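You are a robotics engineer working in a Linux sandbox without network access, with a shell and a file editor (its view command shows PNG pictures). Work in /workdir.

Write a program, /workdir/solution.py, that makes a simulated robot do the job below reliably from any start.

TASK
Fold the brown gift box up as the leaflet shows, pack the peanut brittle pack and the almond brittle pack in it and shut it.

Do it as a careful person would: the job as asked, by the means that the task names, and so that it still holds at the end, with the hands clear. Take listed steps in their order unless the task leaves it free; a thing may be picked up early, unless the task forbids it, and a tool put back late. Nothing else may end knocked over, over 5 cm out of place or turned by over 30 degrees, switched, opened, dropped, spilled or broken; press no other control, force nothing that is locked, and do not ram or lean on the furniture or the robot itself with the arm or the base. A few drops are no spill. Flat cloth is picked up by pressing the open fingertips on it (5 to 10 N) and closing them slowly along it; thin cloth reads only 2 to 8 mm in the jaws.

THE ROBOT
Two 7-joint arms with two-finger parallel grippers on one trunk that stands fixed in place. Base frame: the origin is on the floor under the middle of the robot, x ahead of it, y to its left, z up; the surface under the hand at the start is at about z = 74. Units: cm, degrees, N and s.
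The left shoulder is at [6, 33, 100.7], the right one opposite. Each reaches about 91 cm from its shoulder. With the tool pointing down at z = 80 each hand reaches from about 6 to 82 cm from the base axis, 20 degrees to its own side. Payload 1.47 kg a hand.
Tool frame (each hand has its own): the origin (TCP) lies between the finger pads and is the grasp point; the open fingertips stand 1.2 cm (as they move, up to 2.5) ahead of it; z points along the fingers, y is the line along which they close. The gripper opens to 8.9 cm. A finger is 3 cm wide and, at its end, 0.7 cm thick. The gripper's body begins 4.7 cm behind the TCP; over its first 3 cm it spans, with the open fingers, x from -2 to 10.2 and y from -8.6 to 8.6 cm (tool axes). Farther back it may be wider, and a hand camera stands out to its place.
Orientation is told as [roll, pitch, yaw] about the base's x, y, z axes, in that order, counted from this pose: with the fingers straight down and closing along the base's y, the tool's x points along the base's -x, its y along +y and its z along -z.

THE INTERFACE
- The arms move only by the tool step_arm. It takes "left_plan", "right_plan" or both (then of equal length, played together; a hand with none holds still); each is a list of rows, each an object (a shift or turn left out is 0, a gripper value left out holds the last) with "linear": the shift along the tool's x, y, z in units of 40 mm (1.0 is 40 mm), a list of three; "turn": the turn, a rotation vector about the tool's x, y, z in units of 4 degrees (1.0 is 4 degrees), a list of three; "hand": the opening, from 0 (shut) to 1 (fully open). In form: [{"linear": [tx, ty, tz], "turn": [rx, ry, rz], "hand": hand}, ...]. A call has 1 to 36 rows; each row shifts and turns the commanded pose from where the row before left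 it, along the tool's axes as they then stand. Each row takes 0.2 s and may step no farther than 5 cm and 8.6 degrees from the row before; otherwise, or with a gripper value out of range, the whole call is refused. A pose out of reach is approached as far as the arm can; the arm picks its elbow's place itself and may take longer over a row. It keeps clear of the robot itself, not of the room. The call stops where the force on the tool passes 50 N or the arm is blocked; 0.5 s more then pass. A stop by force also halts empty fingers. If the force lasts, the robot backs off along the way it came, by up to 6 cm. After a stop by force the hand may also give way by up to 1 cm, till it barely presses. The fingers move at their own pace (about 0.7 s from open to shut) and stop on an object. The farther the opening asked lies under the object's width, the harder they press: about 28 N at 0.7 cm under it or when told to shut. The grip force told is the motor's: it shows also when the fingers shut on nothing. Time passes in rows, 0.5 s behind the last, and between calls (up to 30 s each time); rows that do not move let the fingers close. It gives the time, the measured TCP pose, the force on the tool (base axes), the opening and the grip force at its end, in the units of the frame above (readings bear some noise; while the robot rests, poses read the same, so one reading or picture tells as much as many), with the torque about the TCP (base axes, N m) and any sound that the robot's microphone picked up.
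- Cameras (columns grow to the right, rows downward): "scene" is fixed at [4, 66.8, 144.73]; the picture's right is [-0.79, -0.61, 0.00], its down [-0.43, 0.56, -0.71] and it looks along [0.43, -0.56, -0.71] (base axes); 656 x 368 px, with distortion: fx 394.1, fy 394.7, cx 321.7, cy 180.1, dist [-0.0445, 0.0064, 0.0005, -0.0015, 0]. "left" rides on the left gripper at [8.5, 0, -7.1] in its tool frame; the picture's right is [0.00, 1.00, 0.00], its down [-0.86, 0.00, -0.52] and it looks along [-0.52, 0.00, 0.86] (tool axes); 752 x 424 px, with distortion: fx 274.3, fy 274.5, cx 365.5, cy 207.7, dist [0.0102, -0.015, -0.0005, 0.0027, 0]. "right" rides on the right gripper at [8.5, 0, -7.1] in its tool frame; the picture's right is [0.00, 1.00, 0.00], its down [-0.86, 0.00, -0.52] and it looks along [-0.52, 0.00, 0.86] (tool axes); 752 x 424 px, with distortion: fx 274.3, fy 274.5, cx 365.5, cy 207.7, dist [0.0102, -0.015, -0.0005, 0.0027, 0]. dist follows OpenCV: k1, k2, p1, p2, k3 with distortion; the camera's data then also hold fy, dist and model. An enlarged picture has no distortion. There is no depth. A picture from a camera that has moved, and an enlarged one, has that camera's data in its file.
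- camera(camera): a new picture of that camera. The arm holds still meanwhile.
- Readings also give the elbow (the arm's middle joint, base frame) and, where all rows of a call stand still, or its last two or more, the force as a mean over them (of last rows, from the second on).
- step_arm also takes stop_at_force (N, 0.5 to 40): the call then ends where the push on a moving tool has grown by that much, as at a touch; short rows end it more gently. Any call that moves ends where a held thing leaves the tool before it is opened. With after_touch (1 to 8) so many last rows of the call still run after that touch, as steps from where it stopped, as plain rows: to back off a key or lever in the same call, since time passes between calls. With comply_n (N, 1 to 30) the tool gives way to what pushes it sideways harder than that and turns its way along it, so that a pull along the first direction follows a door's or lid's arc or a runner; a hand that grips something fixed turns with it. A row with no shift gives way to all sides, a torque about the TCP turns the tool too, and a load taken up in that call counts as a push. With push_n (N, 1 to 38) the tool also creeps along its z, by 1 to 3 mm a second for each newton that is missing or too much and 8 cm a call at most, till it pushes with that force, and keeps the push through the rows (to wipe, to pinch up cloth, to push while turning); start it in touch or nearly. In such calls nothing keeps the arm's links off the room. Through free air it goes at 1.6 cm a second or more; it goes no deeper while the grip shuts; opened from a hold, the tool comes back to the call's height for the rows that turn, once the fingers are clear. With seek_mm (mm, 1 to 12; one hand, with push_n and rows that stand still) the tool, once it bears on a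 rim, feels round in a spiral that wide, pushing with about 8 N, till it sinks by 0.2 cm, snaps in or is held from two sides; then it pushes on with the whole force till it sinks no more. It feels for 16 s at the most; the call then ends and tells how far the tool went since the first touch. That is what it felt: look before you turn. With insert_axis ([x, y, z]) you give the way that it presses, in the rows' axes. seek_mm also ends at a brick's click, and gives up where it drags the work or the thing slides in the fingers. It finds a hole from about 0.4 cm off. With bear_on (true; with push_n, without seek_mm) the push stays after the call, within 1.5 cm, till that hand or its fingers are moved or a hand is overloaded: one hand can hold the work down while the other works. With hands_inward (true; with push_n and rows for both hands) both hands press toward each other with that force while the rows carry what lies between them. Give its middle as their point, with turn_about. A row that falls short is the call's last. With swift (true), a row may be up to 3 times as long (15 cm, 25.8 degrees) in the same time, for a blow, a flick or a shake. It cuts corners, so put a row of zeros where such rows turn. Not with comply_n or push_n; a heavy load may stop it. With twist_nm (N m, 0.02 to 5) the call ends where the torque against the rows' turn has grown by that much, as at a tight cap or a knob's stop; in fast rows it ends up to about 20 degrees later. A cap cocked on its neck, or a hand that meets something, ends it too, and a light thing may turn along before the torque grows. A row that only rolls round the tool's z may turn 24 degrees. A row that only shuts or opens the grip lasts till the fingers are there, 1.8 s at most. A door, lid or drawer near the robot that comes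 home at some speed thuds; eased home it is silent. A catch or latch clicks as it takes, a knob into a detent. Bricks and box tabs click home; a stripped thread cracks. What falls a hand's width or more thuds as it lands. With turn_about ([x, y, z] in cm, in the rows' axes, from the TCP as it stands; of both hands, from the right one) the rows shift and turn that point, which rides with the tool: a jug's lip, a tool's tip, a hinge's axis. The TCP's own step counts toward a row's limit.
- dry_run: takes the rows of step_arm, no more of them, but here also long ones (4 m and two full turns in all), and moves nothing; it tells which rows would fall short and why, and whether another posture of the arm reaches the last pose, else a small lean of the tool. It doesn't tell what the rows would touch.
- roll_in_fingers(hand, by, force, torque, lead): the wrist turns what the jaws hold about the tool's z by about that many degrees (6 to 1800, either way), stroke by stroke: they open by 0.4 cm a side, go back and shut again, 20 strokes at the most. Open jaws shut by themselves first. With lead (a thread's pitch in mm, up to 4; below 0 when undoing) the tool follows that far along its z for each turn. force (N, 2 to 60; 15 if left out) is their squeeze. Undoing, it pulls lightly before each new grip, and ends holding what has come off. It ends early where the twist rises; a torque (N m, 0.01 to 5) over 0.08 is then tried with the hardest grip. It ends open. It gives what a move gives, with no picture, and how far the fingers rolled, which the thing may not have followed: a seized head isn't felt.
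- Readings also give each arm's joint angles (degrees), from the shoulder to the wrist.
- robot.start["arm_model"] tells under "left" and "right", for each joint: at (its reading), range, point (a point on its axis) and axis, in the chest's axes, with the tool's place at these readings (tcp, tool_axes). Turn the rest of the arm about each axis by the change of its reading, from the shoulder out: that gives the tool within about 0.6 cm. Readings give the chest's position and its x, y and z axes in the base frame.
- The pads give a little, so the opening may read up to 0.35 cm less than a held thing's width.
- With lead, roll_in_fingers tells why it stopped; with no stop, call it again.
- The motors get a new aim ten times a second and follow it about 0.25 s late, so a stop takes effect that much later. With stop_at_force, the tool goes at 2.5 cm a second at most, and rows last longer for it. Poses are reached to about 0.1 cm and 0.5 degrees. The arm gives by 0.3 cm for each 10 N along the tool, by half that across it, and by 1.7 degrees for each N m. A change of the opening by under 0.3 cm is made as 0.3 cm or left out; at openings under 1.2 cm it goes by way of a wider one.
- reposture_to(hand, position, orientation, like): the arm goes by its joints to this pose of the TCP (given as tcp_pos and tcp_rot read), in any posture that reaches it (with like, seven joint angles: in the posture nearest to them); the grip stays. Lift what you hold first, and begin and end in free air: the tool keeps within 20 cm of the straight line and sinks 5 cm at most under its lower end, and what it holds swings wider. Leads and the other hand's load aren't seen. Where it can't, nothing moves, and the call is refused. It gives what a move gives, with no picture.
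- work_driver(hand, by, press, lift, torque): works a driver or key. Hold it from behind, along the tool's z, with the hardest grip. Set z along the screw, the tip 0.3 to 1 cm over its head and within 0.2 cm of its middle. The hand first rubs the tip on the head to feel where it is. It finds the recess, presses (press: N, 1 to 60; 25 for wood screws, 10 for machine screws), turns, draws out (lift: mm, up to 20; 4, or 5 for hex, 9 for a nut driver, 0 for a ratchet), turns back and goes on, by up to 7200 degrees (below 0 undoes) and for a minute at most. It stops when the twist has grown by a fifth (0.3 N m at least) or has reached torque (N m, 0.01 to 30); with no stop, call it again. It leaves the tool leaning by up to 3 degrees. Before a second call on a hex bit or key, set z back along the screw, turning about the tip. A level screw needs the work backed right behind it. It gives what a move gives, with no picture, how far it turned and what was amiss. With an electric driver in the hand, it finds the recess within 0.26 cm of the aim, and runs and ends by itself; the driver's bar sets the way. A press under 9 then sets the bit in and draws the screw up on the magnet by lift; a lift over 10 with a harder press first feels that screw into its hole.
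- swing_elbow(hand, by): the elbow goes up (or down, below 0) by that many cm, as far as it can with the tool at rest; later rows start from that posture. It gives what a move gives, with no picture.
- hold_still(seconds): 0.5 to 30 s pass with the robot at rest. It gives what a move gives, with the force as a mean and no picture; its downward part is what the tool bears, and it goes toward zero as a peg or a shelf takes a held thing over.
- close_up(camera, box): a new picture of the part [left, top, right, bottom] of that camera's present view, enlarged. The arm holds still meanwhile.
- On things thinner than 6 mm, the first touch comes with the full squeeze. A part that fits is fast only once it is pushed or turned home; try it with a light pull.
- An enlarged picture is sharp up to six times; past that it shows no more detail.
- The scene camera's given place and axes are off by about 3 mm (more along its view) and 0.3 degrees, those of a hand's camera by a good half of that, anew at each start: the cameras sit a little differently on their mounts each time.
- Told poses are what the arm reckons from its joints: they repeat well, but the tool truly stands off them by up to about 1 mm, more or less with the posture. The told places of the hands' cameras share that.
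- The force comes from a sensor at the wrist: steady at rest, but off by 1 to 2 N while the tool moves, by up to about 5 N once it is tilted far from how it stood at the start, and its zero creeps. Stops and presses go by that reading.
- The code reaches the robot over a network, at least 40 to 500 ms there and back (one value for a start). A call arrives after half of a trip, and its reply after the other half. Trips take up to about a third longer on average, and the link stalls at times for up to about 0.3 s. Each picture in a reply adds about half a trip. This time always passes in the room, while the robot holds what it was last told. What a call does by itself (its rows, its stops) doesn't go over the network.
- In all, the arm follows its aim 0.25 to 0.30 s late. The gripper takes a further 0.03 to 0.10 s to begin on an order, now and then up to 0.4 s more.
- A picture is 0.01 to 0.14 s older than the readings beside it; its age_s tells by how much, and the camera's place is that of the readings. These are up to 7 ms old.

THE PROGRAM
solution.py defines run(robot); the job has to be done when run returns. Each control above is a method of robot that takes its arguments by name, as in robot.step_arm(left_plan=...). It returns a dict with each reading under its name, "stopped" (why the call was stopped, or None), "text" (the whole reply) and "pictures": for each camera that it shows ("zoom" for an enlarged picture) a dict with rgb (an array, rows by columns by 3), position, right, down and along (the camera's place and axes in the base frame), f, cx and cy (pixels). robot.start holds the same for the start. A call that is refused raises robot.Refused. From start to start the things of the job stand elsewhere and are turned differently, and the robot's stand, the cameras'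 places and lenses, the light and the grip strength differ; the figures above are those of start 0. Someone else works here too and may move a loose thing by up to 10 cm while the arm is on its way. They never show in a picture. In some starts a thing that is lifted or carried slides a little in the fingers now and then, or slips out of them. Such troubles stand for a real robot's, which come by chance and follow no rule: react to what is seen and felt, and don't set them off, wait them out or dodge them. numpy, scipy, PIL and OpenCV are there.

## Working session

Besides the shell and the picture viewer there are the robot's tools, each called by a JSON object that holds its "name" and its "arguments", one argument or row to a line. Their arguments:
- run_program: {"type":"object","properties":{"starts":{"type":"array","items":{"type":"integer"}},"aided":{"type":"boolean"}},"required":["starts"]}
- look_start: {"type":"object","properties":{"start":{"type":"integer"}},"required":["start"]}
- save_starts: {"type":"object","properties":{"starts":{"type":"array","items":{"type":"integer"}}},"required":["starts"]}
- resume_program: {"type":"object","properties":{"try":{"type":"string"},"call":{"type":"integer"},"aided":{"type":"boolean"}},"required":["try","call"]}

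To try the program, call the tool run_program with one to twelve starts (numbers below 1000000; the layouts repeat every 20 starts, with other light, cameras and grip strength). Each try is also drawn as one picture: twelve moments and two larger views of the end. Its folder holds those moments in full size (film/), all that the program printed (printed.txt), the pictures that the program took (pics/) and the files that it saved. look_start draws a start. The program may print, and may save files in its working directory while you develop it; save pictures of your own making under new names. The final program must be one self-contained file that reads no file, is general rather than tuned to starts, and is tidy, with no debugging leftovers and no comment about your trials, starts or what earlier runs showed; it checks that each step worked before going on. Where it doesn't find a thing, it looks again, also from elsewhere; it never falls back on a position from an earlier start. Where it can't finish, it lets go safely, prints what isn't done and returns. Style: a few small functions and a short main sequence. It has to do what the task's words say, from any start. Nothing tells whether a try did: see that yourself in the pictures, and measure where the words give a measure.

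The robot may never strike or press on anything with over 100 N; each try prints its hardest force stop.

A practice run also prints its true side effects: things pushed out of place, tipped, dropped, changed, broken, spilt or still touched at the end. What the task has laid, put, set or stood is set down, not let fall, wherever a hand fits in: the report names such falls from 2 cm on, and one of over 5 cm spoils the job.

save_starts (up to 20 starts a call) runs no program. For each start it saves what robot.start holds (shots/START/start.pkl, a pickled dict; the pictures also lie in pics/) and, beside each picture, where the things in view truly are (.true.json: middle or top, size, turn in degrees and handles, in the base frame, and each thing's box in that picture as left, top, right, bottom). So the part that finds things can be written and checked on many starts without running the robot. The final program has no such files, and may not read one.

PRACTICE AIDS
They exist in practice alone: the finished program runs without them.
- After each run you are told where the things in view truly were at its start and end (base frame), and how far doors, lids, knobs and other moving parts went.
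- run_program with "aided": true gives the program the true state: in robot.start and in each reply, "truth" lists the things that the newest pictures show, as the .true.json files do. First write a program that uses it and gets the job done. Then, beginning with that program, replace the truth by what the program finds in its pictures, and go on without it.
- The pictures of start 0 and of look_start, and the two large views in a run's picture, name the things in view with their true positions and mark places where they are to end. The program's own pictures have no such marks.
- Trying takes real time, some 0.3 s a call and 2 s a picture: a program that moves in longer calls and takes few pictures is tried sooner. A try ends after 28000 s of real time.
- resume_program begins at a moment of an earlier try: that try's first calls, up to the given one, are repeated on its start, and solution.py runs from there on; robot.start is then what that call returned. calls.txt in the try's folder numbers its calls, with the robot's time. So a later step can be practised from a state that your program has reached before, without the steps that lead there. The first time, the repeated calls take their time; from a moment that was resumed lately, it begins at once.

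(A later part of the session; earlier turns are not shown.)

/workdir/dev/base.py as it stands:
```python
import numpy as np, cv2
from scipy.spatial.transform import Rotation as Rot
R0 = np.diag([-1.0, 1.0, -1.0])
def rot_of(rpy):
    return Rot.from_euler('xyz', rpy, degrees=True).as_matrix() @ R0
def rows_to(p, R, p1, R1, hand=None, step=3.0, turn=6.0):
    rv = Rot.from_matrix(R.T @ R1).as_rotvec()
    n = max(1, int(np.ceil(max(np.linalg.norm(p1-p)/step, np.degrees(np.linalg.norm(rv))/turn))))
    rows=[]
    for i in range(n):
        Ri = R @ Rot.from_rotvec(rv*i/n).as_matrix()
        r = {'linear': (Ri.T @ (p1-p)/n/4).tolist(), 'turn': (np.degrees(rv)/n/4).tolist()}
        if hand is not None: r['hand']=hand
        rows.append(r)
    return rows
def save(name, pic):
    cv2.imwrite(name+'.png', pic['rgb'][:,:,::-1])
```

{"name": "run_program", "arguments": {
  "starts": [0],
  "aided": true
}}

```text
start 0: the program ran to its end; ended at 9 s after 12 calls; force stops 0; side effects: none; picture: runs/002_start0/film.png
truly, at the start (base frame, cm): brown gift box middle [40.0, 13.7, 74.1], turned 7.0 degrees; peanut brittle pack middle [53.2, -29.4, 75.7], turned 146.0 degrees; brown gift box inside top [39.9, 13.8, 74.3], turned 7.0 degrees; almond brittle pack middle [45.4, -24.2, 75.7], turned 146.0 degrees; brown gift box right side middle [50.8, 15.1, 74.1], turned to 0.0 degrees (shut 90.0, open 0.0); brittle board middle [49.3, -26.8, 74.4], turned 146.0 degrees; brown gift box front wall middle [41.2, 3.8, 74.1], turned to -0.0 degrees (shut 90.0, open 0.0); brown gift box right front ear middle [52.1, 5.0, 74.1], turned to -0.0 degrees (shut 90.0, open 0.0); brown gift box wall top middle [41.6, 1.3, 74.1], turned to -0.0 degrees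 (shut 90.0, open 0.0); brown gift box inner wall middle [41.9, -1.3, 74.1], turned to 0.0 degrees (shut 90.0, open 0.0); brown gift box back wall middle [38.7, 23.5, 74.1], turned to -0.0 degrees (shut 90.0, open 0.0); brown gift box right back ear middle [49.5, 24.8, 74.1], turned to 0.0 degrees (shut 90.0, open 0.0); brown gift box left side middle [29.1, 12.3, 74.1], turned to 0.0 degrees (shut 90.0, open 0.0); brown gift box left front ear middle [30.5, 2.2, 74.1], turned to -0.0 degrees (shut 90.0, open 0.0); brown gift box left back ear middle [27.9, 22.1, 74.1], turned to 0.0 degrees (shut 90.0, open 0.0); brown gift box lid middle [37.5, 32.8, 74.1], turned to 0.0 degrees (shut 90.0, open 0.0)
truly, at the end (base frame, cm): brown gift box middle [40.0, 13.7, 74.1], turned 7.0 degrees; peanut brittle pack middle [53.2, -29.4, 75.7], turned 146.0 degrees; brown gift box inside top [39.9, 13.8, 74.3], turned 7.0 degrees; almond brittle pack middle [45.4, -24.2, 75.7], turned 146.0 degrees; brown gift box back wall middle [38.7, 23.5, 74.1], turned to -0.0 degrees (shut 90.0, open 0.0); brittle board middle [49.3, -26.8, 74.4], turned 146.0 degrees; brown gift box right side middle [50.8, 15.1, 74.1], turned to 0.0 degrees (shut 90.0, open 0.0); brown gift box right back ear middle [49.5, 24.8, 74.1], turned to 0.0 degrees (shut 90.0, open 0.0); brown gift box left side middle [29.1, 12.3, 74.1], turned to 0.0 degrees (shut 90.0, open 0.0); brown gift box front wall middle [41.2, 3.8, 74.1], turned to -0.0 degrees (shut 90.0, open 0.0); brown gift box left back ear middle [27.9, 22.1, 74.1], turned to 0.0 degrees (shut 90.0, open 0.0); brown gift box wall top middle [41.6, 1.3, 74.1], turned to -0.0 degrees (shut 90.0, open 0.0); brown gift box lid middle [37.5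, 32.8, 74.1], turned to 0.0 degrees (shut 90.0, open 0.0); brown gift box right front ear middle [52.1, 5.0, 74.1], turned to -0.0 degrees (shut 90.0, open 0.0); brown gift box left front ear middle [30.5, 2.2, 74.1], turned to -0.0 degrees (shut 90.0, open 0.0); brown gift box inner wall middle [41.9, -1.3, 74.1], turned to 0.0 degrees (shut 90.0, open 0.0)
truly, parts that move: brown gift box right side turns from 90 (shut) to 0 (open) degrees: 0 at the start, 0 to 0 on the way, 0 at the end; brown gift box front wall turns from 90 (shut) to 0 (open) degrees: -0 at the start, -0 to -0 on the way, -0 at the end; brown gift box right front ear turns from 90 (shut) to 0 (open) degrees: -0 at the start, -0 to -0 on the way, -0 at the end; brown gift box wall top turns from 90 (shut) to 0 (open) degrees: -0 at the start, -0 to -0 on the way, -0 at the end; brown gift box inner wall turns from 90 (shut) to 0 (open) degrees: 0 at the start, 0 to 0 on the way, 0 at the end; brown gift box back wall turns from 90 (shut) to 0 (open) degrees: -0 at the start, -0 to -0 on the way, -0 at the end; brown gift box right back ear turns from 90 (shut) to 0 (open) degrees: 0 at the start, 0 to 0 on the way, 0 at the end; brown gift box left side turns from 90 (shut) to 0 (open) degrees: 0 at the start, 0 to 0 on the way, 0 at the end
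s', 'truth', 'pictures'] []
taken ['stopped', 'text', 'taken', 'truth', 'pictures']
time_s: 3.7
left_tcp_pos: [50.05, 3.99, 99.98]
left_tcp_rot: [-0.1, -25.0, -0.1]
left_ft_force: [0.1, 0.4, -0.2]
left_wrist_torque: [-0.07, -0.02, 0.0]
left_grip_width: 0.0
left_grip_force: 22.3
left_joint angles: [32.3, -3.3, 5.6, 122.4, -21.9, 42.7, -128.4]
left_elbow: [8.7, 30.7, 130.2]
right_tcp_pos: [43.66, -31.85, 104.86]
right_tcp_rot: [0.0, 0.0, 0.0]
right_ft_force: [-0.1, -0.2, 0.1]
right_wrist_torque: [0.01, -0.01, 0.0]
right_grip_width: 8.87
right_grip_force: 0.0
right_joint angles: [62.5, -32.6, -47.2, 122.3, -23.6, 81.9, -156.3]
right_elbow: [3.48, -46.11, 127.32]
left joints allow a turn about the tool's z of: [40.0, -300.0]
chest position: [-0.03, -0.0, 100.71]
chest axes: [[1.0, 0.0, 0.0001], [0.0, 1.0, 0.0], [-0.0001, 0.0, 1.0]]
['stopped', 'text', 'time_s', 'left_tcp_pos', 'left_tcp_rot', 'left_ft_force', 'left_wrist_torque', 'left_grip_width', 'left_grip_force', 'left_joint angles', 'left_elbow', 'right_tcp_pos', 'right_tcp_rot', 'right_ft_force', 'right_wrist_torque', 'right_grip_width', 'right_grip_force', 'right_joint angles', 'right_elbow', "left joints allow a turn about the tool's z of", 'chest position', 'chest axes', 'truth', 'pictures'] []
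time_s: 7.3
left_tcp_pos: [40.94, 16.99, 104.06]
left_tcp_rot: [-0.3, 30.9, -0.2]
left_ft_force: [-0.2, 0.1, 0.3]
left_wrist_torque: [0.0, -0.04, -0.03]
left_grip_width: 8.87
left_grip_force: 0.1
left_joint angles: [23.2, 6.3, -5.5, 96.9, 10.2, 106.2, -162.2]
left_elbow: [13.9, 30.08, 129.19]
right_tcp_pos: [43.67, -31.85, 104.86]
right_tcp_rot: [0.0, 0.0, 0.0]
right_ft_force: [-0.2, 0.0, 0.0]
right_wrist_torque: [-0.02, -0.01, -0.01]
right_grip_width: 8.87
right_grip_force: 0.0
right_joint angles: [62.5, -32.6, -47.2, 122.3, -23.6, 81.9, -156.3]
right_elbow: [3.48, -46.11, 127.32]
left joints allow a turn about the tool's z of: [10.0, -340.0]
chest position: [-0.02, -0.0, 100.71]
chest axes: [[1.0, 0.0, 0.0], [0.0, 1.0, 0.0], [0.0, 0.0, 1.0]]
['stopped', 'text', 'time_s', 'left_tcp_pos', 'left_tcp_rot', 'left_ft_force', 'left_wrist_torque', 'left_grip_width', 'left_grip_force', 'left_joint angles', 'left_elbow', 'right_tcp_pos', 'right_tcp_rot', 'right_ft_force', 'right_wrist_torque', 'right_grip_width', 'right_grip_force', 'right_joint angles', 'right_elbow', "left joints allow a turn about the tool's z of", 'chest position', 'chest axes', 'truth', 'pictures'] []
2.63 times; it has an f, cx and cy of its own
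```

```bash
cd /workdir; ls -R runs/002_start0; cat runs/002_start0/calls.txt | cut -c1-200
```

```text
runs/002_start0:
calls.txt
film
film.png
pics
printed.txt
solution.py

runs/002_start0/film:
00_0s.png
01_0s.png
02_0s.png
03_7s.png
04_7s.png
05_7s.png
06_7s.png
07_7s.png
08_7s.png
09_9s.png
10_9s.png
11_9s.png

runs/002_start0/pics:
000_left.json
000_left.png
000_right.json
000_right.png
000_scene.json
000_scene.png
002_left.json
002_left.png
003_zoom.json
003_zoom.png
005_left.json
005_left.png
006_zoom.json
006_zoom.png
009_left.json
009_left.png
010_zoom.json
010_zoom.png
011_zoom.json
011_zoom.png
012_zoom.json
012_zoom.png
013_zoom.json
013_zoom.png
1 1.7 s step_arm
2 1.9 s camera
3 2.3 s close_up
4 3.7 s step_arm
5 4.0 s camera
6 4.3 s close_up
7 7.3 s step_arm
8 7.5 s camera
9 7.9 s close_up
10 8.2 s close_up
11 8.6 s close_up
12 8.9 s close_up
```

View /workdir/runs/002_start0/pics/005_left.png

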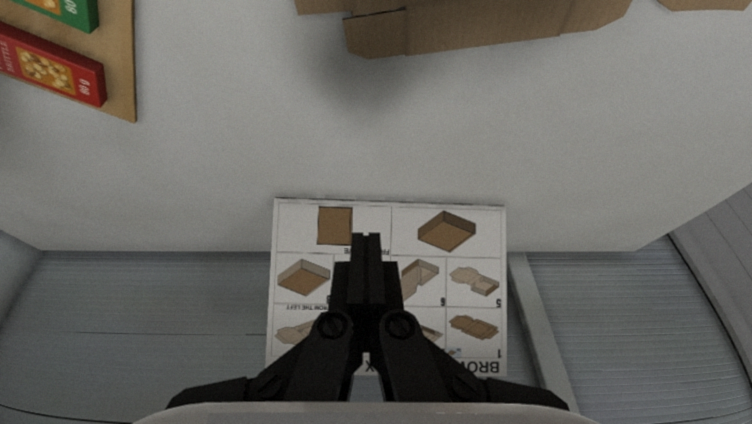

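View /workdir/runs/002_start0/pics/009_left.png

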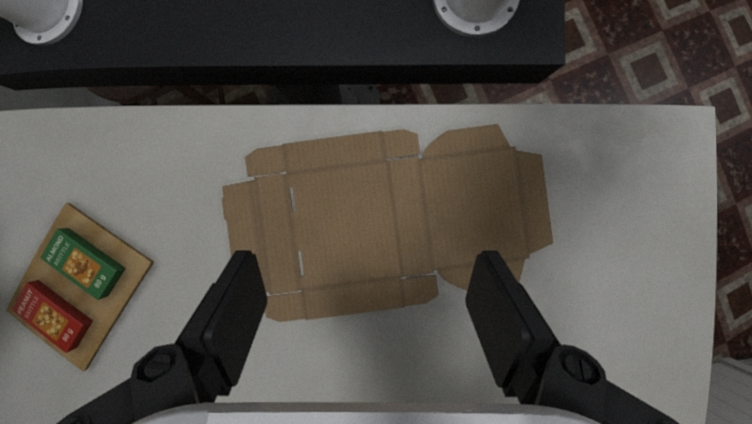

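View /workdir/runs/002_start0/pics/003_zoom.png

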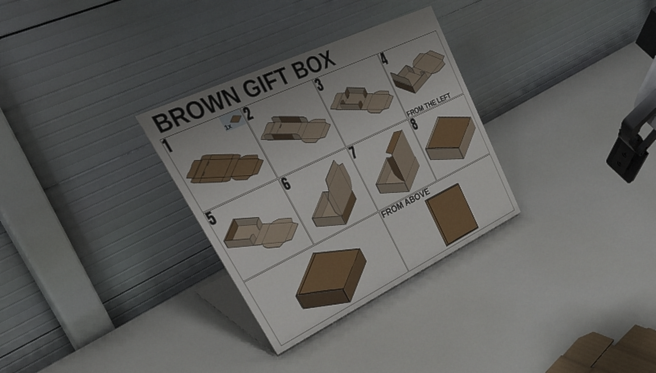

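View /workdir/runs/002_start0/film.png

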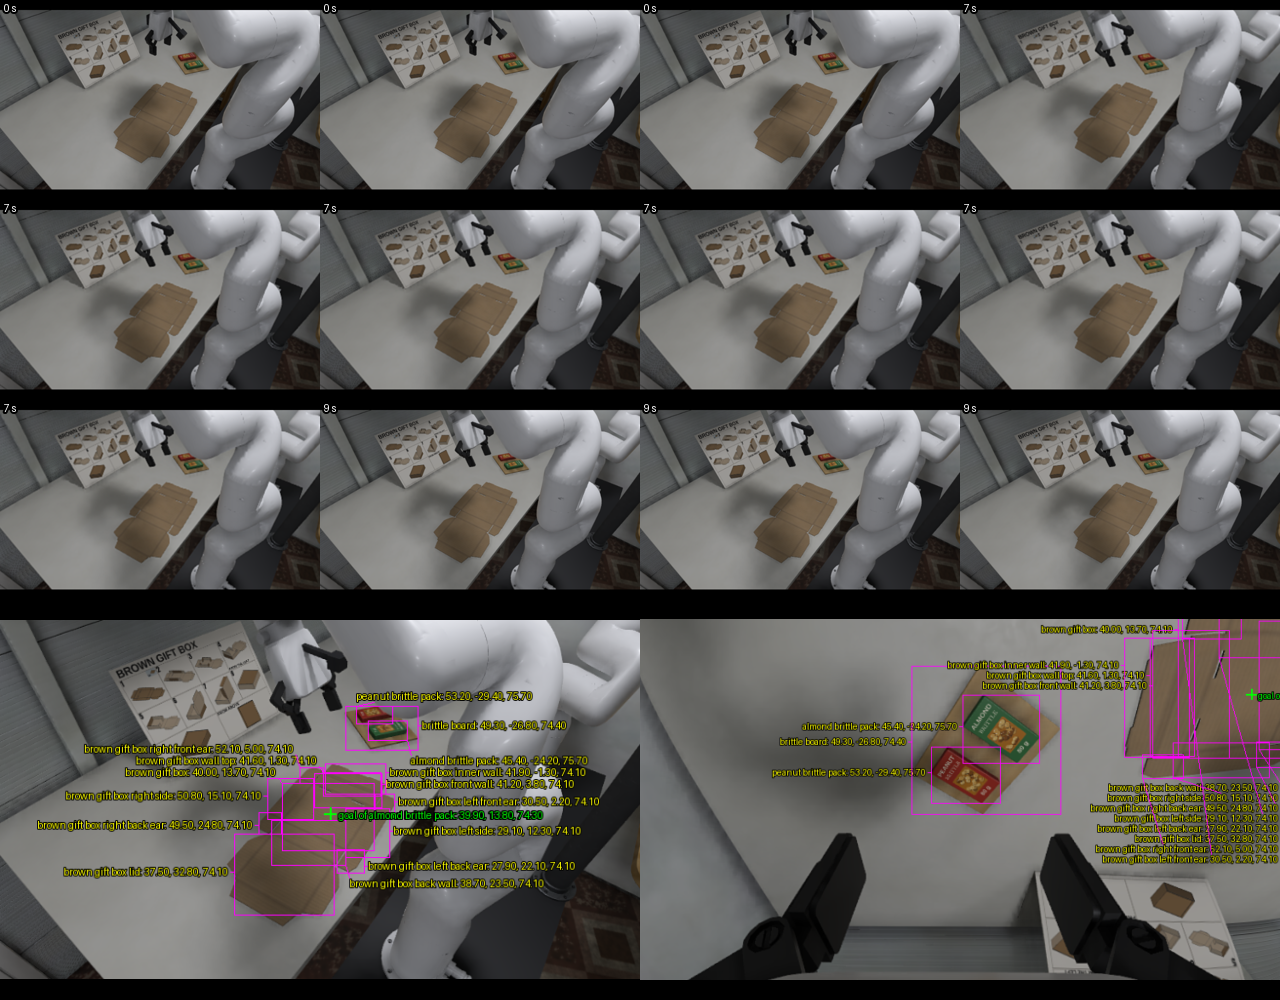

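```bash
cd /workdir; cat > dev/e1.py <<'E'
def proj(pic, P):
    d = np.array(P,float)-pic['position']
    return np.array([pic['cx']+pic['f']*d@pic['right']/(d@pic['along']), pic['cy']+pic['f']*d@pic['down']/(d@pic['along'])])
def run(robot):
    s = robot.start
    def go(side, p1, rpy, hand=None):
        nonlocal s
        rows = rows_to(np.array(s[side+'_tcp_pos']), rot_of(s[side+'_tcp_rot']), np.array(p1,float), rot_of(rpy), hand)
        s = robot.step_arm(**{side+'_plan': rows})
    go('left', [58, 4, 96], [0,-40,0])
    r = robot.camera(camera='left')
    for y in (40,130,220):
        for x in (240,380):
            r = robot.close_up(camera='left', box=[x,y,x+170,y+96])
    go('left', [36, 17, 100], [0,15,0], 1.0)
    r = robot.camera(camera='left')
    print(r['text'])
    for x in (100,280,460):
      for y in (40,140,240):
        r = robot.close_up(camera='left', box=[x,y,x+200,y+113])
E
cat dev/base.py dev/e1.py > solution.py
```

```text
(no output)
```

{"name": "run_program", "arguments": {
  "starts": [0]
}}

```text
start 0: the program ran to its end; ended at 11 s after 19 calls; force stops 0; side effects: none; picture: runs/003_start0/film.png
truly, at the start (base frame, cm): brown gift box middle [40.0, 13.7, 74.1], turned 7.0 degrees; peanut brittle pack middle [53.2, -29.4, 75.7], turned 146.0 degrees; brown gift box inside top [39.9, 13.8, 74.3], turned 7.0 degrees; almond brittle pack middle [45.4, -24.2, 75.7], turned 146.0 degrees; brown gift box right side middle [50.8, 15.1, 74.1], turned to 0.0 degrees (shut 90.0, open 0.0); brittle board middle [49.3, -26.8, 74.4], turned 146.0 degrees; brown gift box front wall middle [41.2, 3.8, 74.1], turned to -0.0 degrees (shut 90.0, open 0.0); brown gift box right front ear middle [52.1, 5.0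, 74.1], turned to -0.0 degrees (shut 90.0, open 0.0); brown gift box wall top middle [41.6, 1.3, 74.1], turned to -0.0 degrees (shut 90.0, open 0.0); brown gift box inner wall middle [41.9, -1.3, 74.1], turned to 0.0 degrees (shut 90.0, open 0.0); brown gift box back wall middle [38.7, 23.5, 74.1], turned to -0.0 degrees (shut 90.0, open 0.0); brown gift box right back ear middle [49.5, 24.8, 74.1], turned to 0.0 degrees (shut 90.0, open 0.0); brown gift box left side middle [29.1, 12.3, 74.1], turned to 0.0 degrees (shut 90.0, open 0.0); brown gift box left front ear middle [30.5, 2.2, 74.1], turned to -0.0 degrees (shut 90.0, open 0.0); brown gift box left back ear middle [27.9, 22.1, 74.1], turned to 0.0 degrees (shut 90.0, open 0.0); brown gift box lid middle [37.5, 32.8, 74.1], turned to 0.0 degrees (shut 90.0, open 0.0)
truly, at the end (base frame, cm): brown gift box middle [40.0, 13.7, 74.1], turned 7.0 degrees; peanut brittle pack middle [53.2, -29.4, 75.7], turned 146.0 degrees; brown gift box inside top [39.9, 13.8, 74.3], turned 7.0 degrees; almond brittle pack middle [45.4, -24.2, 75.7], turned 146.0 degrees; brown gift box back wall middle [38.7, 23.5, 74.1], turned to -0.0 degrees (shut 90.0, open 0.0); brown gift box left side middle [29.1, 12.3, 74.1], turned to 0.0 degrees (shut 90.0, open 0.0); brown gift box left back ear middle [27.9, 22.1, 74.1], turned to 0.0 degrees (shut 90.0, open 0.0); brown gift box front wall middle [41.2, 3.8, 74.1], turned to -0.0 degrees (shut 90.0, open 0.0); brown gift box right side middle [50.8, 15.1, 74.1], turned to 0.0 degrees (shut 90.0, open 0.0); brown gift box right back ear middle [49.5, 24.8, 74.1], turned to 0.0 degrees (shut 90.0, open 0.0); brown gift box lid middle [37.5, 32.8, 74.1], turned to 0.0 degrees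 (shut 90.0, open 0.0); brown gift box left front ear middle [30.5, 2.2, 74.1], turned to -0.0 degrees (shut 90.0, open 0.0); brown gift box wall top middle [41.6, 1.3, 74.1], turned to -0.0 degrees (shut 90.0, open 0.0); brown gift box left lid wing middle [27.6, 31.8, 74.1], turned to 0.0 degrees (shut 90.0, open 0.0); brittle board middle [49.3, -26.8, 74.4], turned 146.0 degrees; brown gift box inner wall middle [41.9, -1.3, 74.1], turned to 0.0 degrees (shut 90.0, open 0.0)
truly, parts that move: brown gift box right side turns from 90 (shut) to 0 (open) degrees: 0 at the start, 0 to 0 on the way, 0 at the end; brown gift box front wall turns from 90 (shut) to 0 (open) degrees: -0 at the start, -0 to -0 on the way, -0 at the end; brown gift box right front ear turns from 90 (shut) to 0 (open) degrees: -0 at the start, -0 to -0 on the way, -0 at the end; brown gift box wall top turns from 90 (shut) to 0 (open) degrees: -0 at the start, -0 to -0 on the way, -0 at the end; brown gift box inner wall turns from 90 (shut) to 0 (open) degrees: 0 at the start, 0 to 0 on the way, 0 at the end; brown gift box back wall turns from 90 (shut) to 0 (open) degrees: -0 at the start, -0 to -0 on the way, -0 at the end; brown gift box right back ear turns from 90 (shut) to 0 (open) degrees: 0 at the start, 0 to 0 on the way, 0 at the end; brown gift box left side turns from 90 (shut) to 0 (open) degrees: 0 at the start, 0 to 0 on the way, 0 at the end
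taken
```

```bash
cd /workdir/runs/003_start0/pics; ls; python3 -c "
import cv2,glob,numpy as np
f=sorted(glob.glob('*zoom.png'))
I=[cv2.imread(x) for x in f]
print([i.shape for i in I])
I=[cv2.resize(i,(752,424)) for i in I]
a=np.vstack([np.hstack(I[r*2:r*2+2]) for r in range(3)])[::-1,::-1]
cv2.imwrite('/workdir/dev/a.png',cv2.convertScaleAbs(a,alpha=1.6))
b=np.hstack([np.vstack(I[6+r*3:9+r*3]) for r in range(3)])
cv2.imwrite('/workdir/dev/b.jpg',cv2.convertScaleAbs(b,alpha=1.6))
"
```

```text
000_left.json
000_left.png
000_right.json
000_right.png
000_scene.json
000_scene.png
002_left.json
002_left.png
003_zoom.json
003_zoom.png
004_zoom.json
004_zoom.png
005_zoom.json
005_zoom.png
006_zoom.json
006_zoom.png
007_zoom.json
007_zoom.png
008_zoom.json
008_zoom.png
011_left.json
011_left.png
012_zoom.json
012_zoom.png
013_zoom.json
013_zoom.png
014_zoom.json
014_zoom.png
015_zoom.json
015_zoom.png
016_zoom.json
016_zoom.png
017_zoom.json
017_zoom.png
018_zoom.json
018_zoom.png
019_zoom.json
019_zoom.png
020_zoom.json
020_zoom.png
[(421, 752, 3), (421, 752, 3), (421, 752, 3), (421, 752, 3), (421, 752, 3), (421, 752, 3), (421, 752, 3), (421, 752, 3), (421, 752, 3), (421, 752, 3), (421, 752, 3), (421, 752, 3), (421, 752, 3), (421, 752, 3), (421, 752, 3)]
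```

View /workdir/dev/a.png

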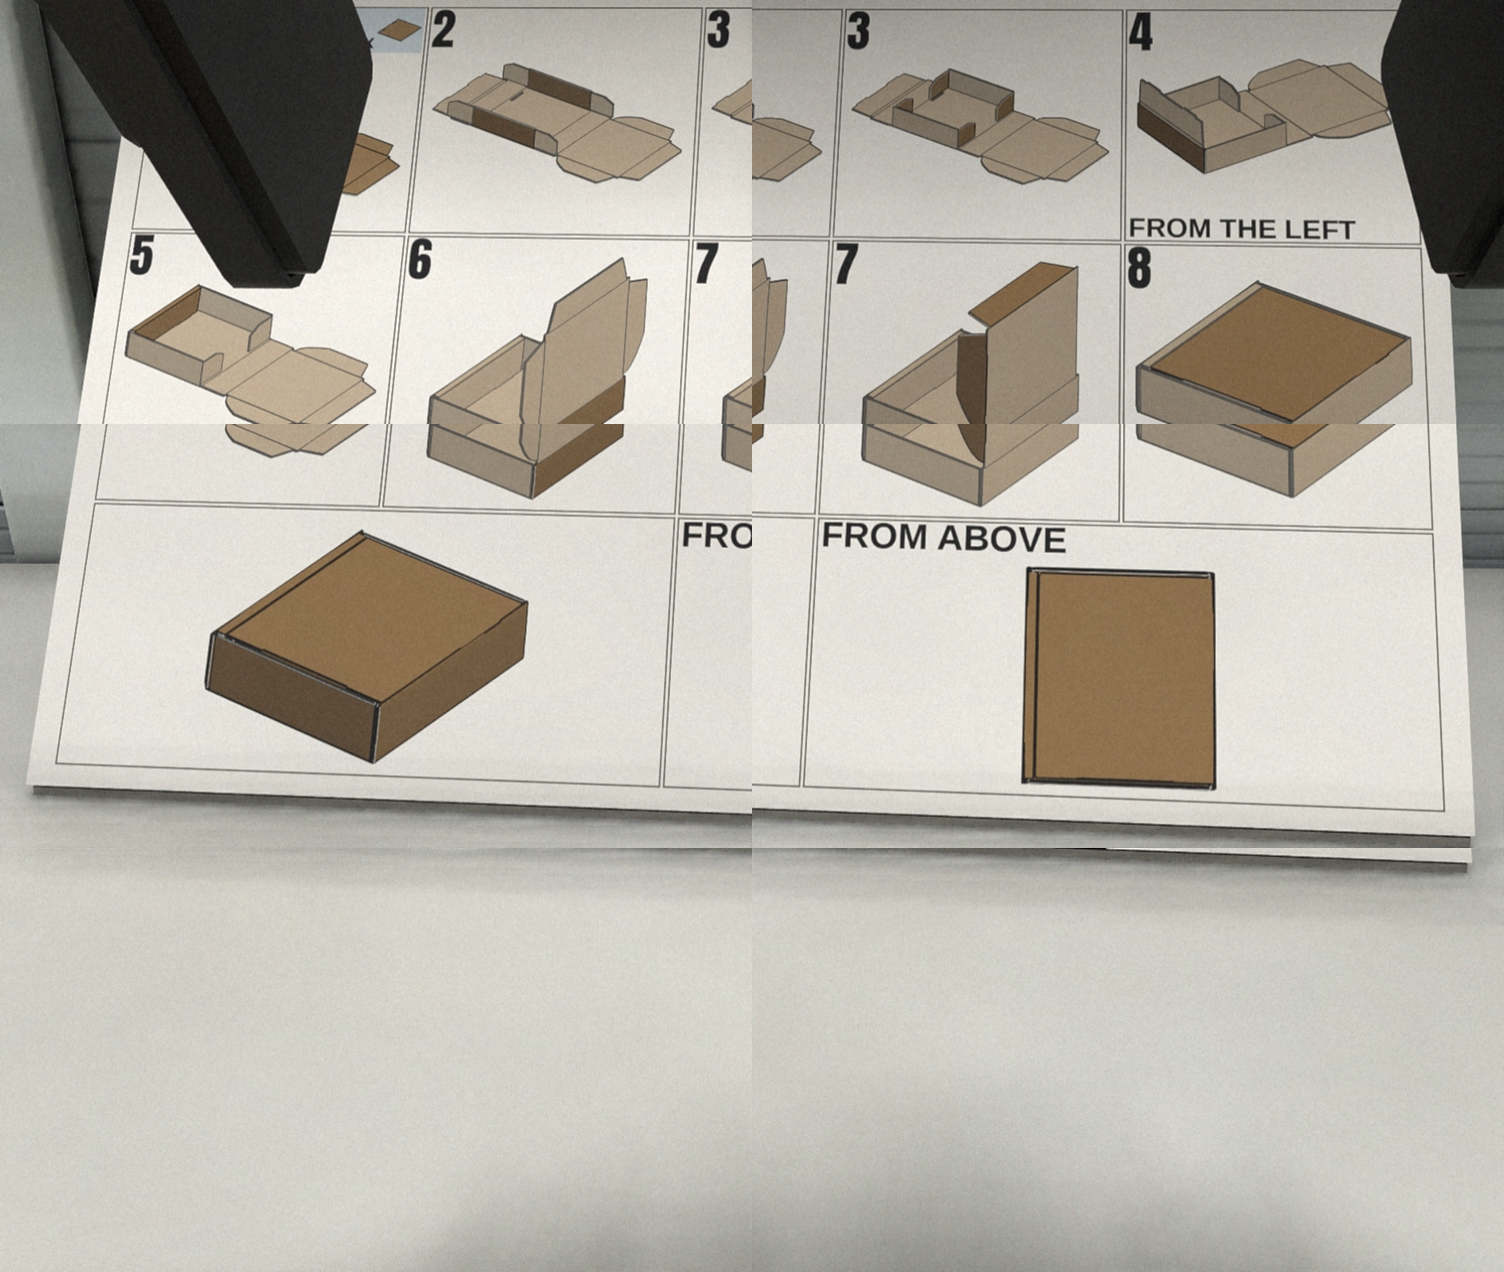

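View /workdir/dev/b.jpg

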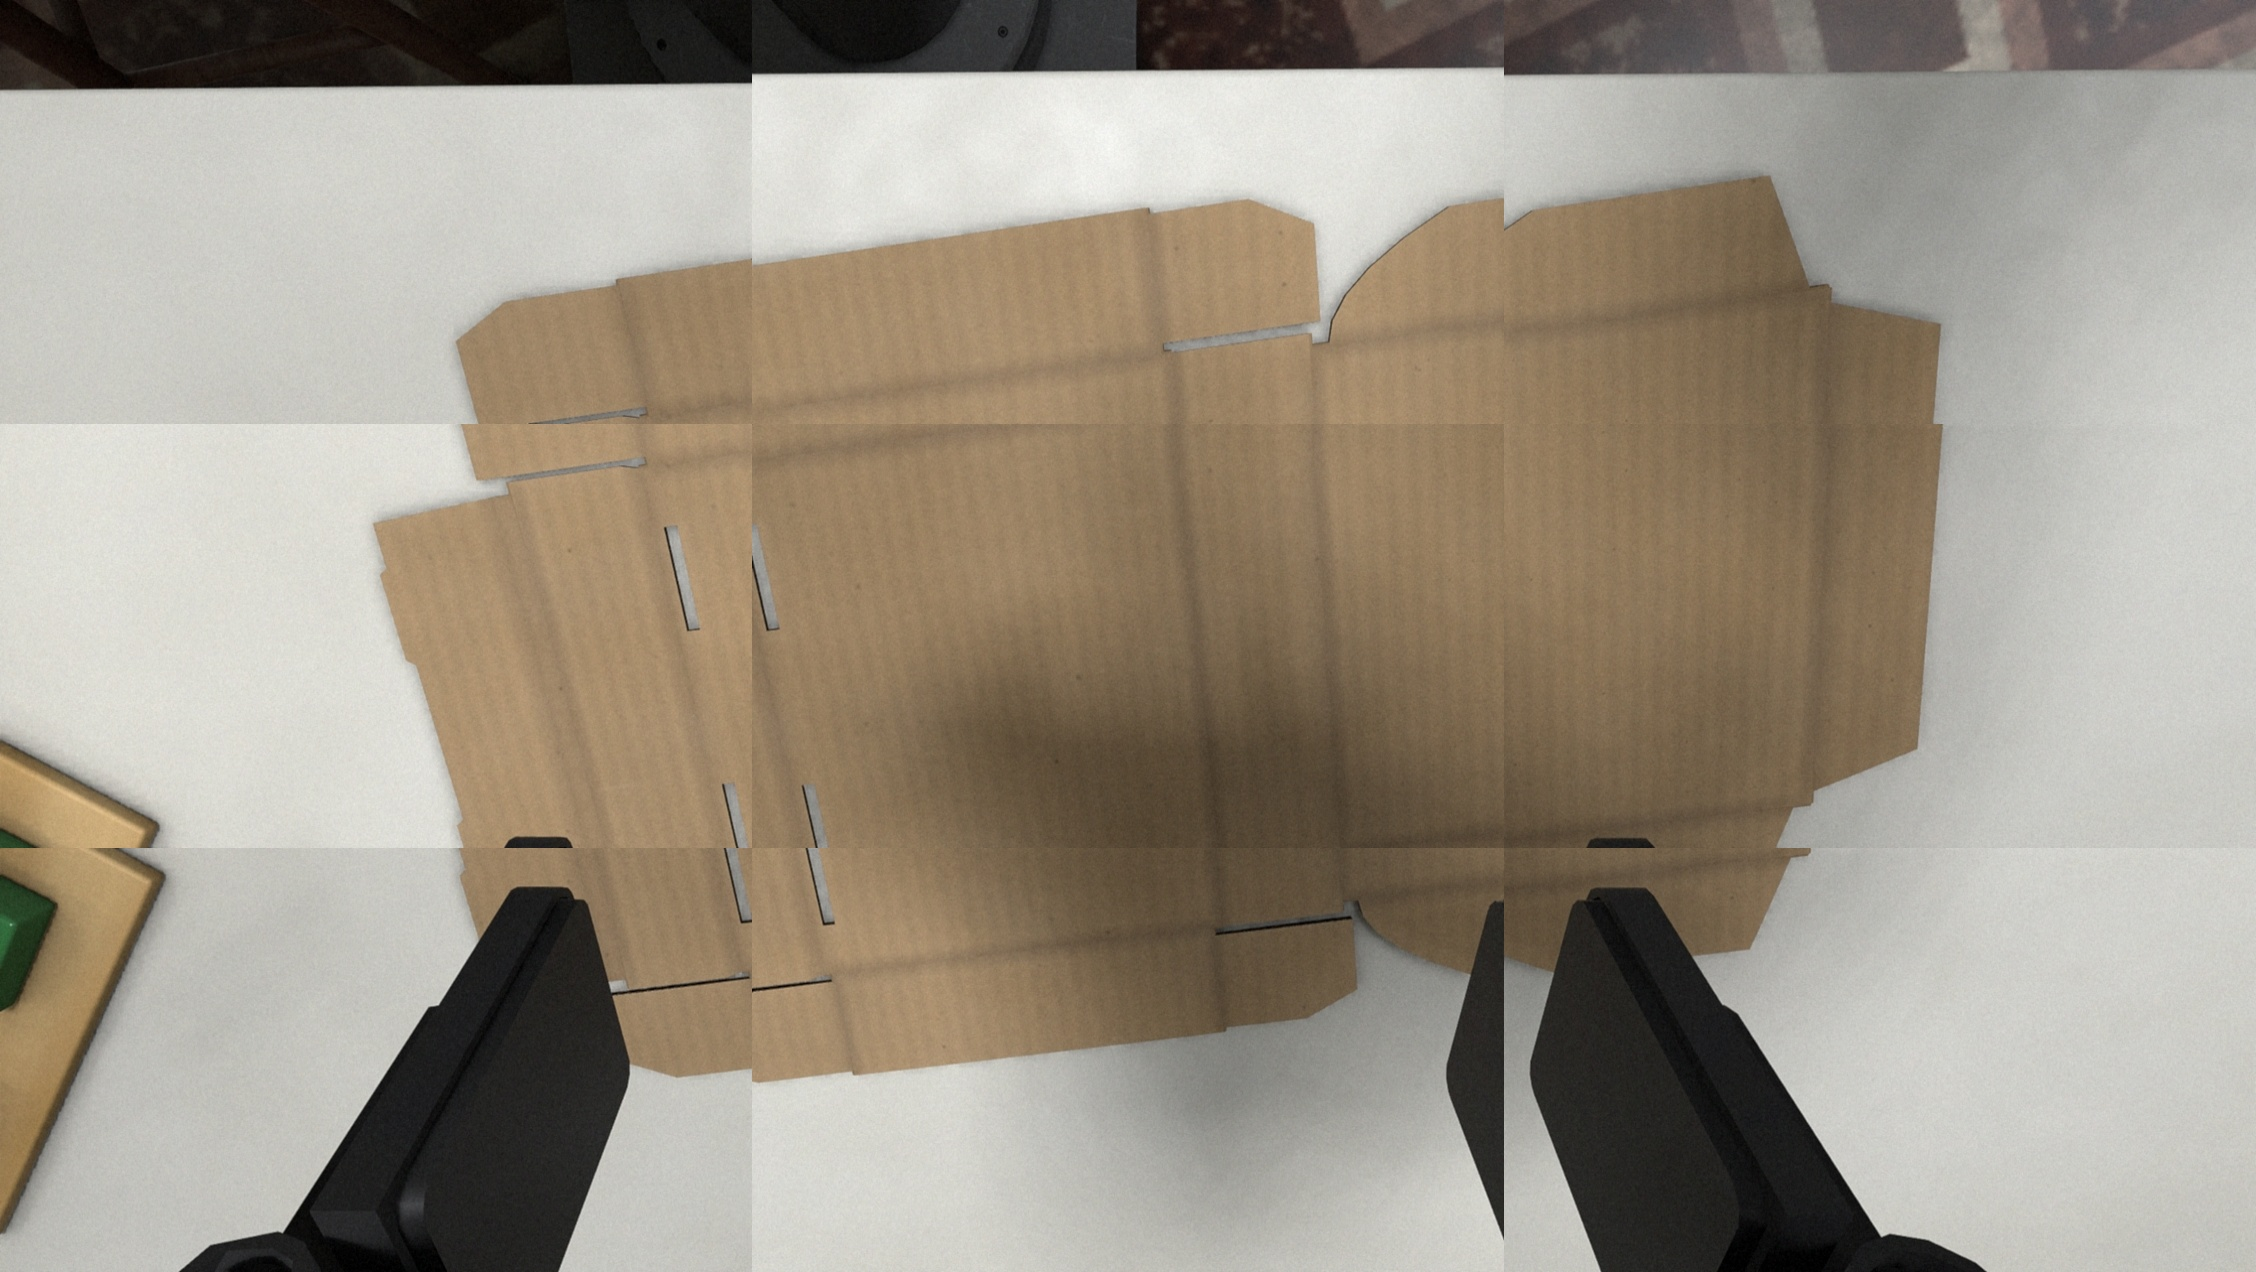

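```bash
cd /workdir; cat > dev/util.py <<'E'
import json, cv2, numpy as np
def load(path):
    p=json.load(open(path+'.json'))
    p={k:(np.array(v) if isinstance(v,list) else v) for k,v in p.items()}
    p['rgb']=cv2.imread(path+'.png')[:,:,::-1]
    return p
def project(pic,P):
    d=np.asarray(P,float)-pic['position']
    z=d@pic['along']; x=d@pic['right']/z; y=d@pic['down']/z
    if 'dist' in pic and pic['dist'] is not None:
        k1,k2,p1,p2,k3=pic['dist']; r2=x*x+y*y; k=1+r2*(k1+r2*(k2+r2*k3))
        x,y=x*k+2*p1*x*y+p2*(r2+2*x*x), y*k+p1*(r2+2*y*y)+2*p2*x*y
    return np.stack([pic['cx']+pic['f']*x, pic['cy']+pic.get('fy',pic['f'])*y],-1)
E
cat > dev/rect.py <<'E'
from util import *
import glob
c=np.array([40.0,13.7]); a=np.radians(7.3)
S=40
v,u=np.meshgrid(np.arange(-19,32,1/S),np.arange(-15,15,1/S))
P=np.stack([c[0]+u*np.cos(a)-v*np.sin(a),c[1]+u*np.sin(a)+v*np.cos(a),0*u+74.3],-1)
acc=np.zeros(u.shape+(3,));w=np.zeros(u.shape)
for f in sorted(glob.glob('../runs/003_start0/pics/0[12]*_zoom.png')):
    p=load(f[:-4]); m=project(p,P).astype(np.float32)
    im=cv2.remap(p['rgb'],m[...,0],m[...,1],cv2.INTER_LINEAR)
    ok=(m[...,0]>1)&(m[...,0]<750)&(m[...,1]>1)&(m[...,1]<419)
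    acc+=im*ok[...,None];w+=ok
im=np.clip(acc/np.maximum(w,1)[...,None]*1.7,0,255).astype(np.uint8)[:,:,::-1].copy()
cv2.imwrite('rect_raw.png',im)
for k in range(-18,32,2):
    x=int((k+19)*S); cv2.line(im,(x,0),(x,im.shape[0]),(255,0,0),1) if k%2==0 else 0; cv2.putText(im,str(k),(x+2,15),0,.5,(255,0,0),1)
for k in range(-14,15,2):
    y=int((k+15)*S); cv2.line(im,(0,y),(im.shape[1],y),(255,0,0),1); cv2.putText(im,str(k),(2,y-2),0,.5,(255,0,0),1)
cv2.imwrite('a.jpg',im)
E
cd dev; python3 rect.py; cat ../runs/003_start0/pics/012_zoom.json
```

```text
{"position": [29.52, 17.13, 108.86], "right": [0.006, 1.0, -0.0013], "down": [0.9586, -0.0054, 0.2848], "along": [0.2848, -0.003, -0.9586], "f": 994.9, "cx": 987.5, "cy": 618.6, "age_s": 0.047}
```

View /workdir/dev/a.jpg

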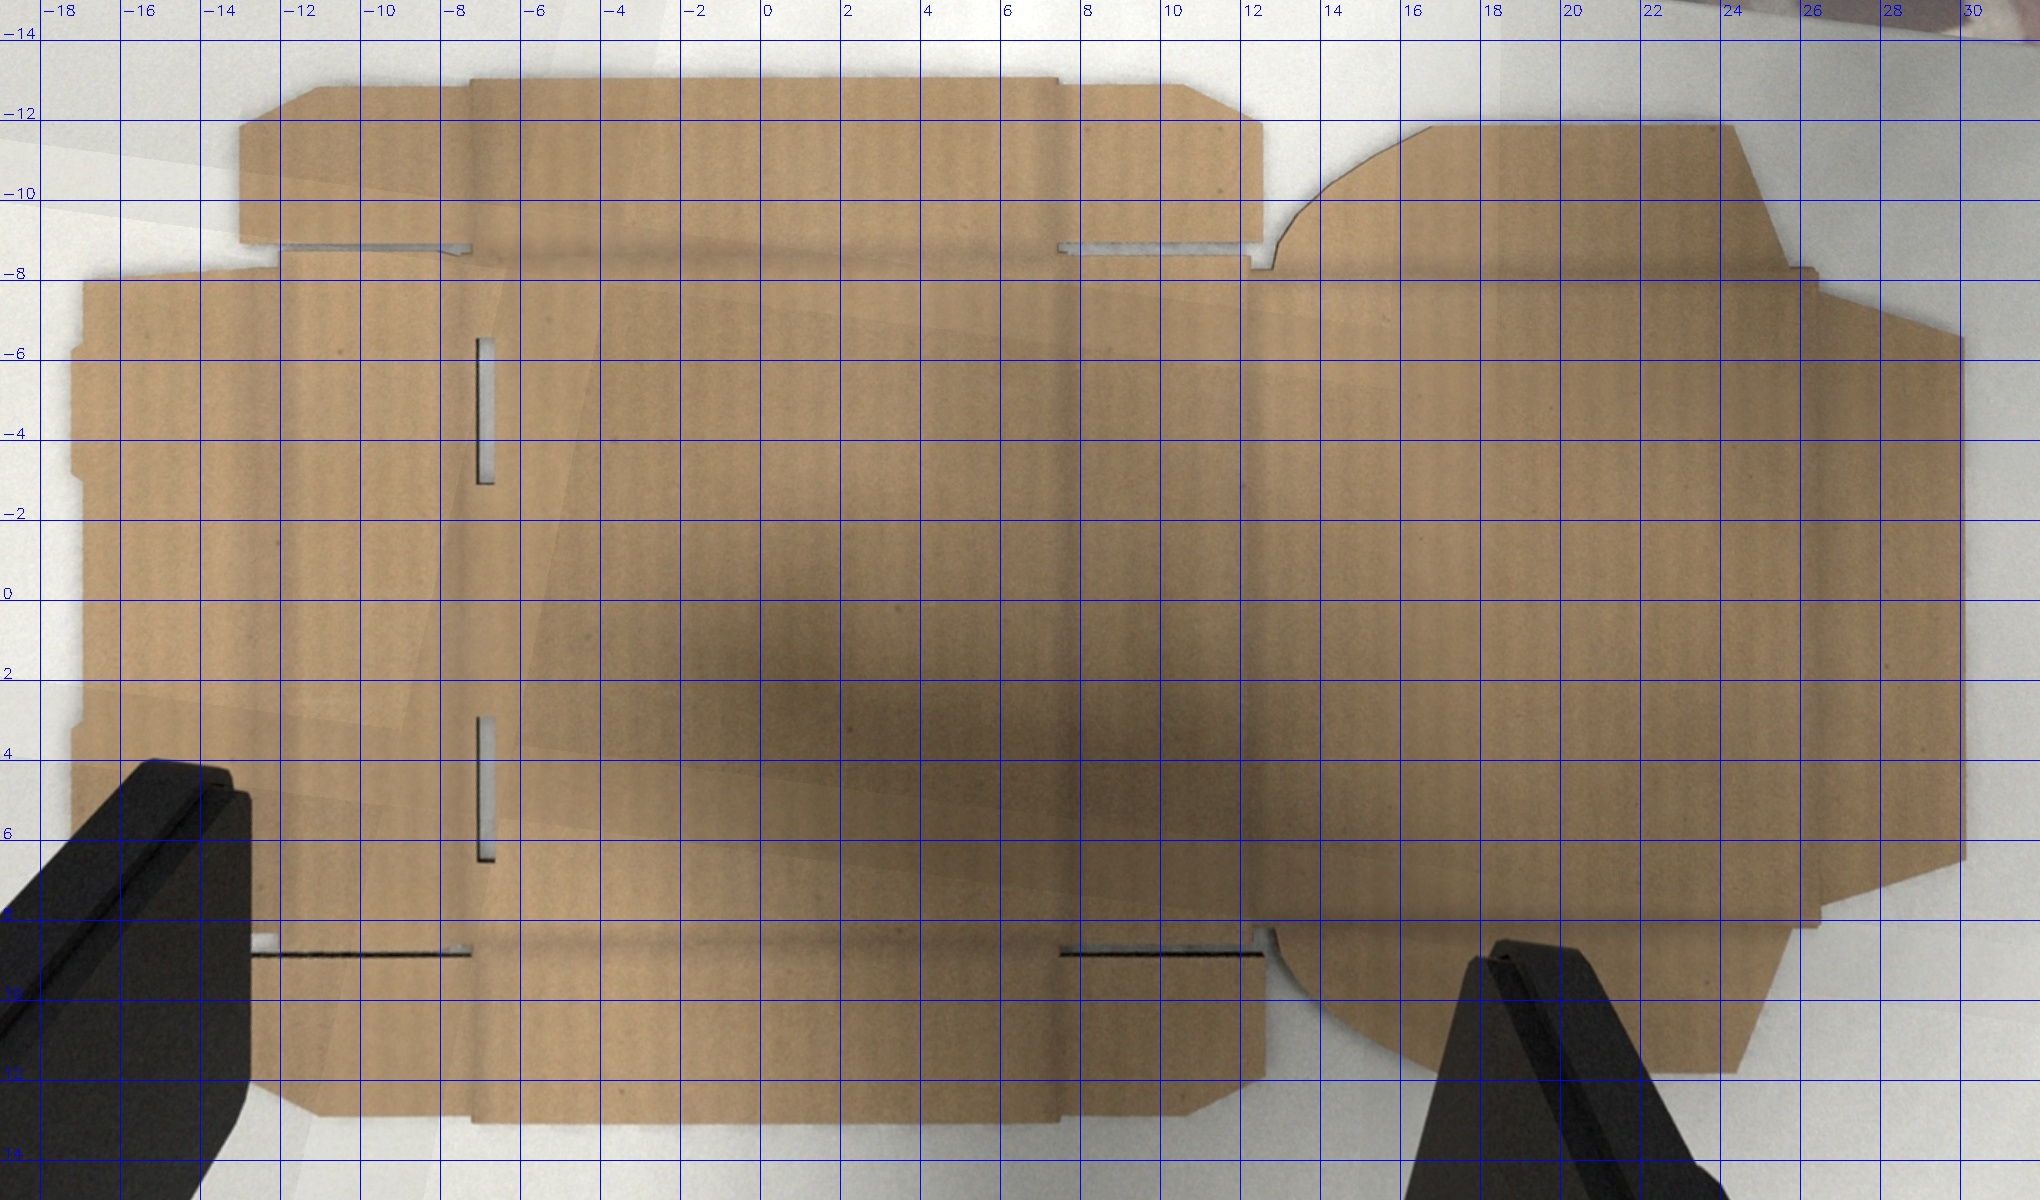

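```bash
cd /workdir; pip list 2>/dev/null | head -40; cat > dev/base.py <<'E'
import numpy as np, cv2
from scipy.spatial.transform import Rotation as Rot
np.set_printoptions(precision=2, suppress=True, linewidth=200)
R0 = np.diag([-1.0, 1.0, -1.0])
def A(*x): return np.array(x, float)
def rot_of(rpy):
    return Rot.from_euler('xyz', rpy, degrees=True).as_matrix() @ R0
def rx(a): return Rot.from_euler('x', a, degrees=True).as_matrix()
def ry(a): return Rot.from_euler('y', a, degrees=True).as_matrix()
def rz(a): return Rot.from_euler('z', a, degrees=True).as_matrix()
def rows_to(p, R, p1, R1, hand=None, step=3.0, turn=6.0, n=None):
    rv = Rot.from_matrix(R.T @ R1).as_rotvec()
    n = n or max(1, int(np.ceil(max(np.linalg.norm(p1-p)/step, np.degrees(np.linalg.norm(rv))/turn))))
    rows=[]
    for i in range(n):
        Ri = R @ Rot.from_rotvec(rv*i/n).as_matrix()
        r = {'linear': (Ri.T @ (p1-p)/n/4).tolist(), 'turn': (np.degrees(rv)/n/4).tolist()}
        if hand is not None: r['hand']=hand
        rows.append(r)
    return rows
class Bot:
    def __init__(s, robot):
        s.r = robot; s.s = robot.start
    def pose(s, side):
        return np.array(s.s[side+'_tcp_pos']), rot_of(s.s[side+'_tcp_rot'])
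    def F(s, side): return np.array(s.s[side+'_ft_force'])
    def play(s, side, rows, **kw):
        for i in range(0, len(rows), 36):
            s.s = s.r.step_arm(**{side+'_plan': rows[i:i+36]}, **kw)
            if s.s['stopped']: break
        return s.s['stopped']
    def go(s, side, p1, R1=None, hand=None, step=3.0, turn=6.0, **kw):
        p,R = s.pose(side)
        return s.play(side, rows_to(p,R,np.array(p1,float),R if R1 is None else R1,hand,step,turn), **kw)
    def path(s, side, poses, hand=None, step=3.0, turn=6.0, **kw):
        p,R = s.pose(side); rows=[]
        for p1,R1 in poses:
            rows += rows_to(p,R,np.array(p1,float),R1,hand,step,turn); p,R=np.array(p1,float),R1
        return s.play(side, rows, **kw)
    def show(s, side, tag=''):
        print(tag, side, 't', s.s['time_s'], s.s[side+'_tcp_pos'], s.s[side+'_tcp_rot'], 'F', s.s[side+'_ft_force'], 'w', s.s[side+'_grip_width'], s.s['stopped'] or '')
E
cat > dev/e1.py <<'E'
def run(robot):
    b = Bot(robot)
    X = A(58,30,0)
    def probe(R, hand, tag):
        b.go('left', X+[0,0,82], R, hand)
        b.go('left', X+[0,0,78.2], R, hand)
        b.s = robot.hold_still(seconds=0.5); f0=b.F('left')
        b.go('left', X+[0,0,74], R, step=0.15, stop_at_force=2)
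        b.s = robot.hold_still(seconds=0.5)
        p,Rm=b.pose('left')
        print(tag, 'h', round(p[2]-74,2), 'n', -Rm[2], 'dF', b.F('left')-f0)
        b.go('left', X+[0,0,82], R)
    probe(R0,1.0,'open')
    probe(R0,0.5,'half')
    probe(R0,0.0,'shut')
    for a in (10,25,40,50): probe(rx(a)@R0,0.0,f'roll{a}')
    for a in (10,25,40,55,70): probe(ry(-a)@R0,0.0,f'pitch{-a}')
    # controller: commanded versus measured start
    b.go('left', X+[0,0,82], R0)
    b.go('left', X+[0,0,76.0], R0, step=0.5); b.show('left','press'); print(b.s['text'])
    for i in range(3):
        b.play('left',[{}]*3); b.show('left','still')
    for i in range(3):
        b.play('left',[{'linear':[0,0,0.01]}]); b.show('left','0.04 down')
    for i in range(3):
        b.play('left',[{'linear':[0,0.05,0.0]}]); b.show('left','0.2 side')
    b.play('right',[{'linear':[0,0,0.1]}]); b.show('left','other moves')
    b.go('left', X+[0,0,90], R0)
    # photos
    b.go('left', [45,12,92], R0, 0.0)
    Rr = rx(90)@rz(-90)@R0
    Rr = np.array([[0,-1,0],[0,0,1],[-1,0,0]],float).T.T
    Rr = np.column_stack([[0,0,1],[1,0,0],[0,1,0]]).astype(float)
    Rr = rx(-15)@Rr
    print(robot.dry_run(right_plan=rows_to(*b.pose('right'),A(45,-8,86),Rr))['text'])
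E
cat dev/base.py dev/e1.py > solution.py
```

```text
(no output)
```

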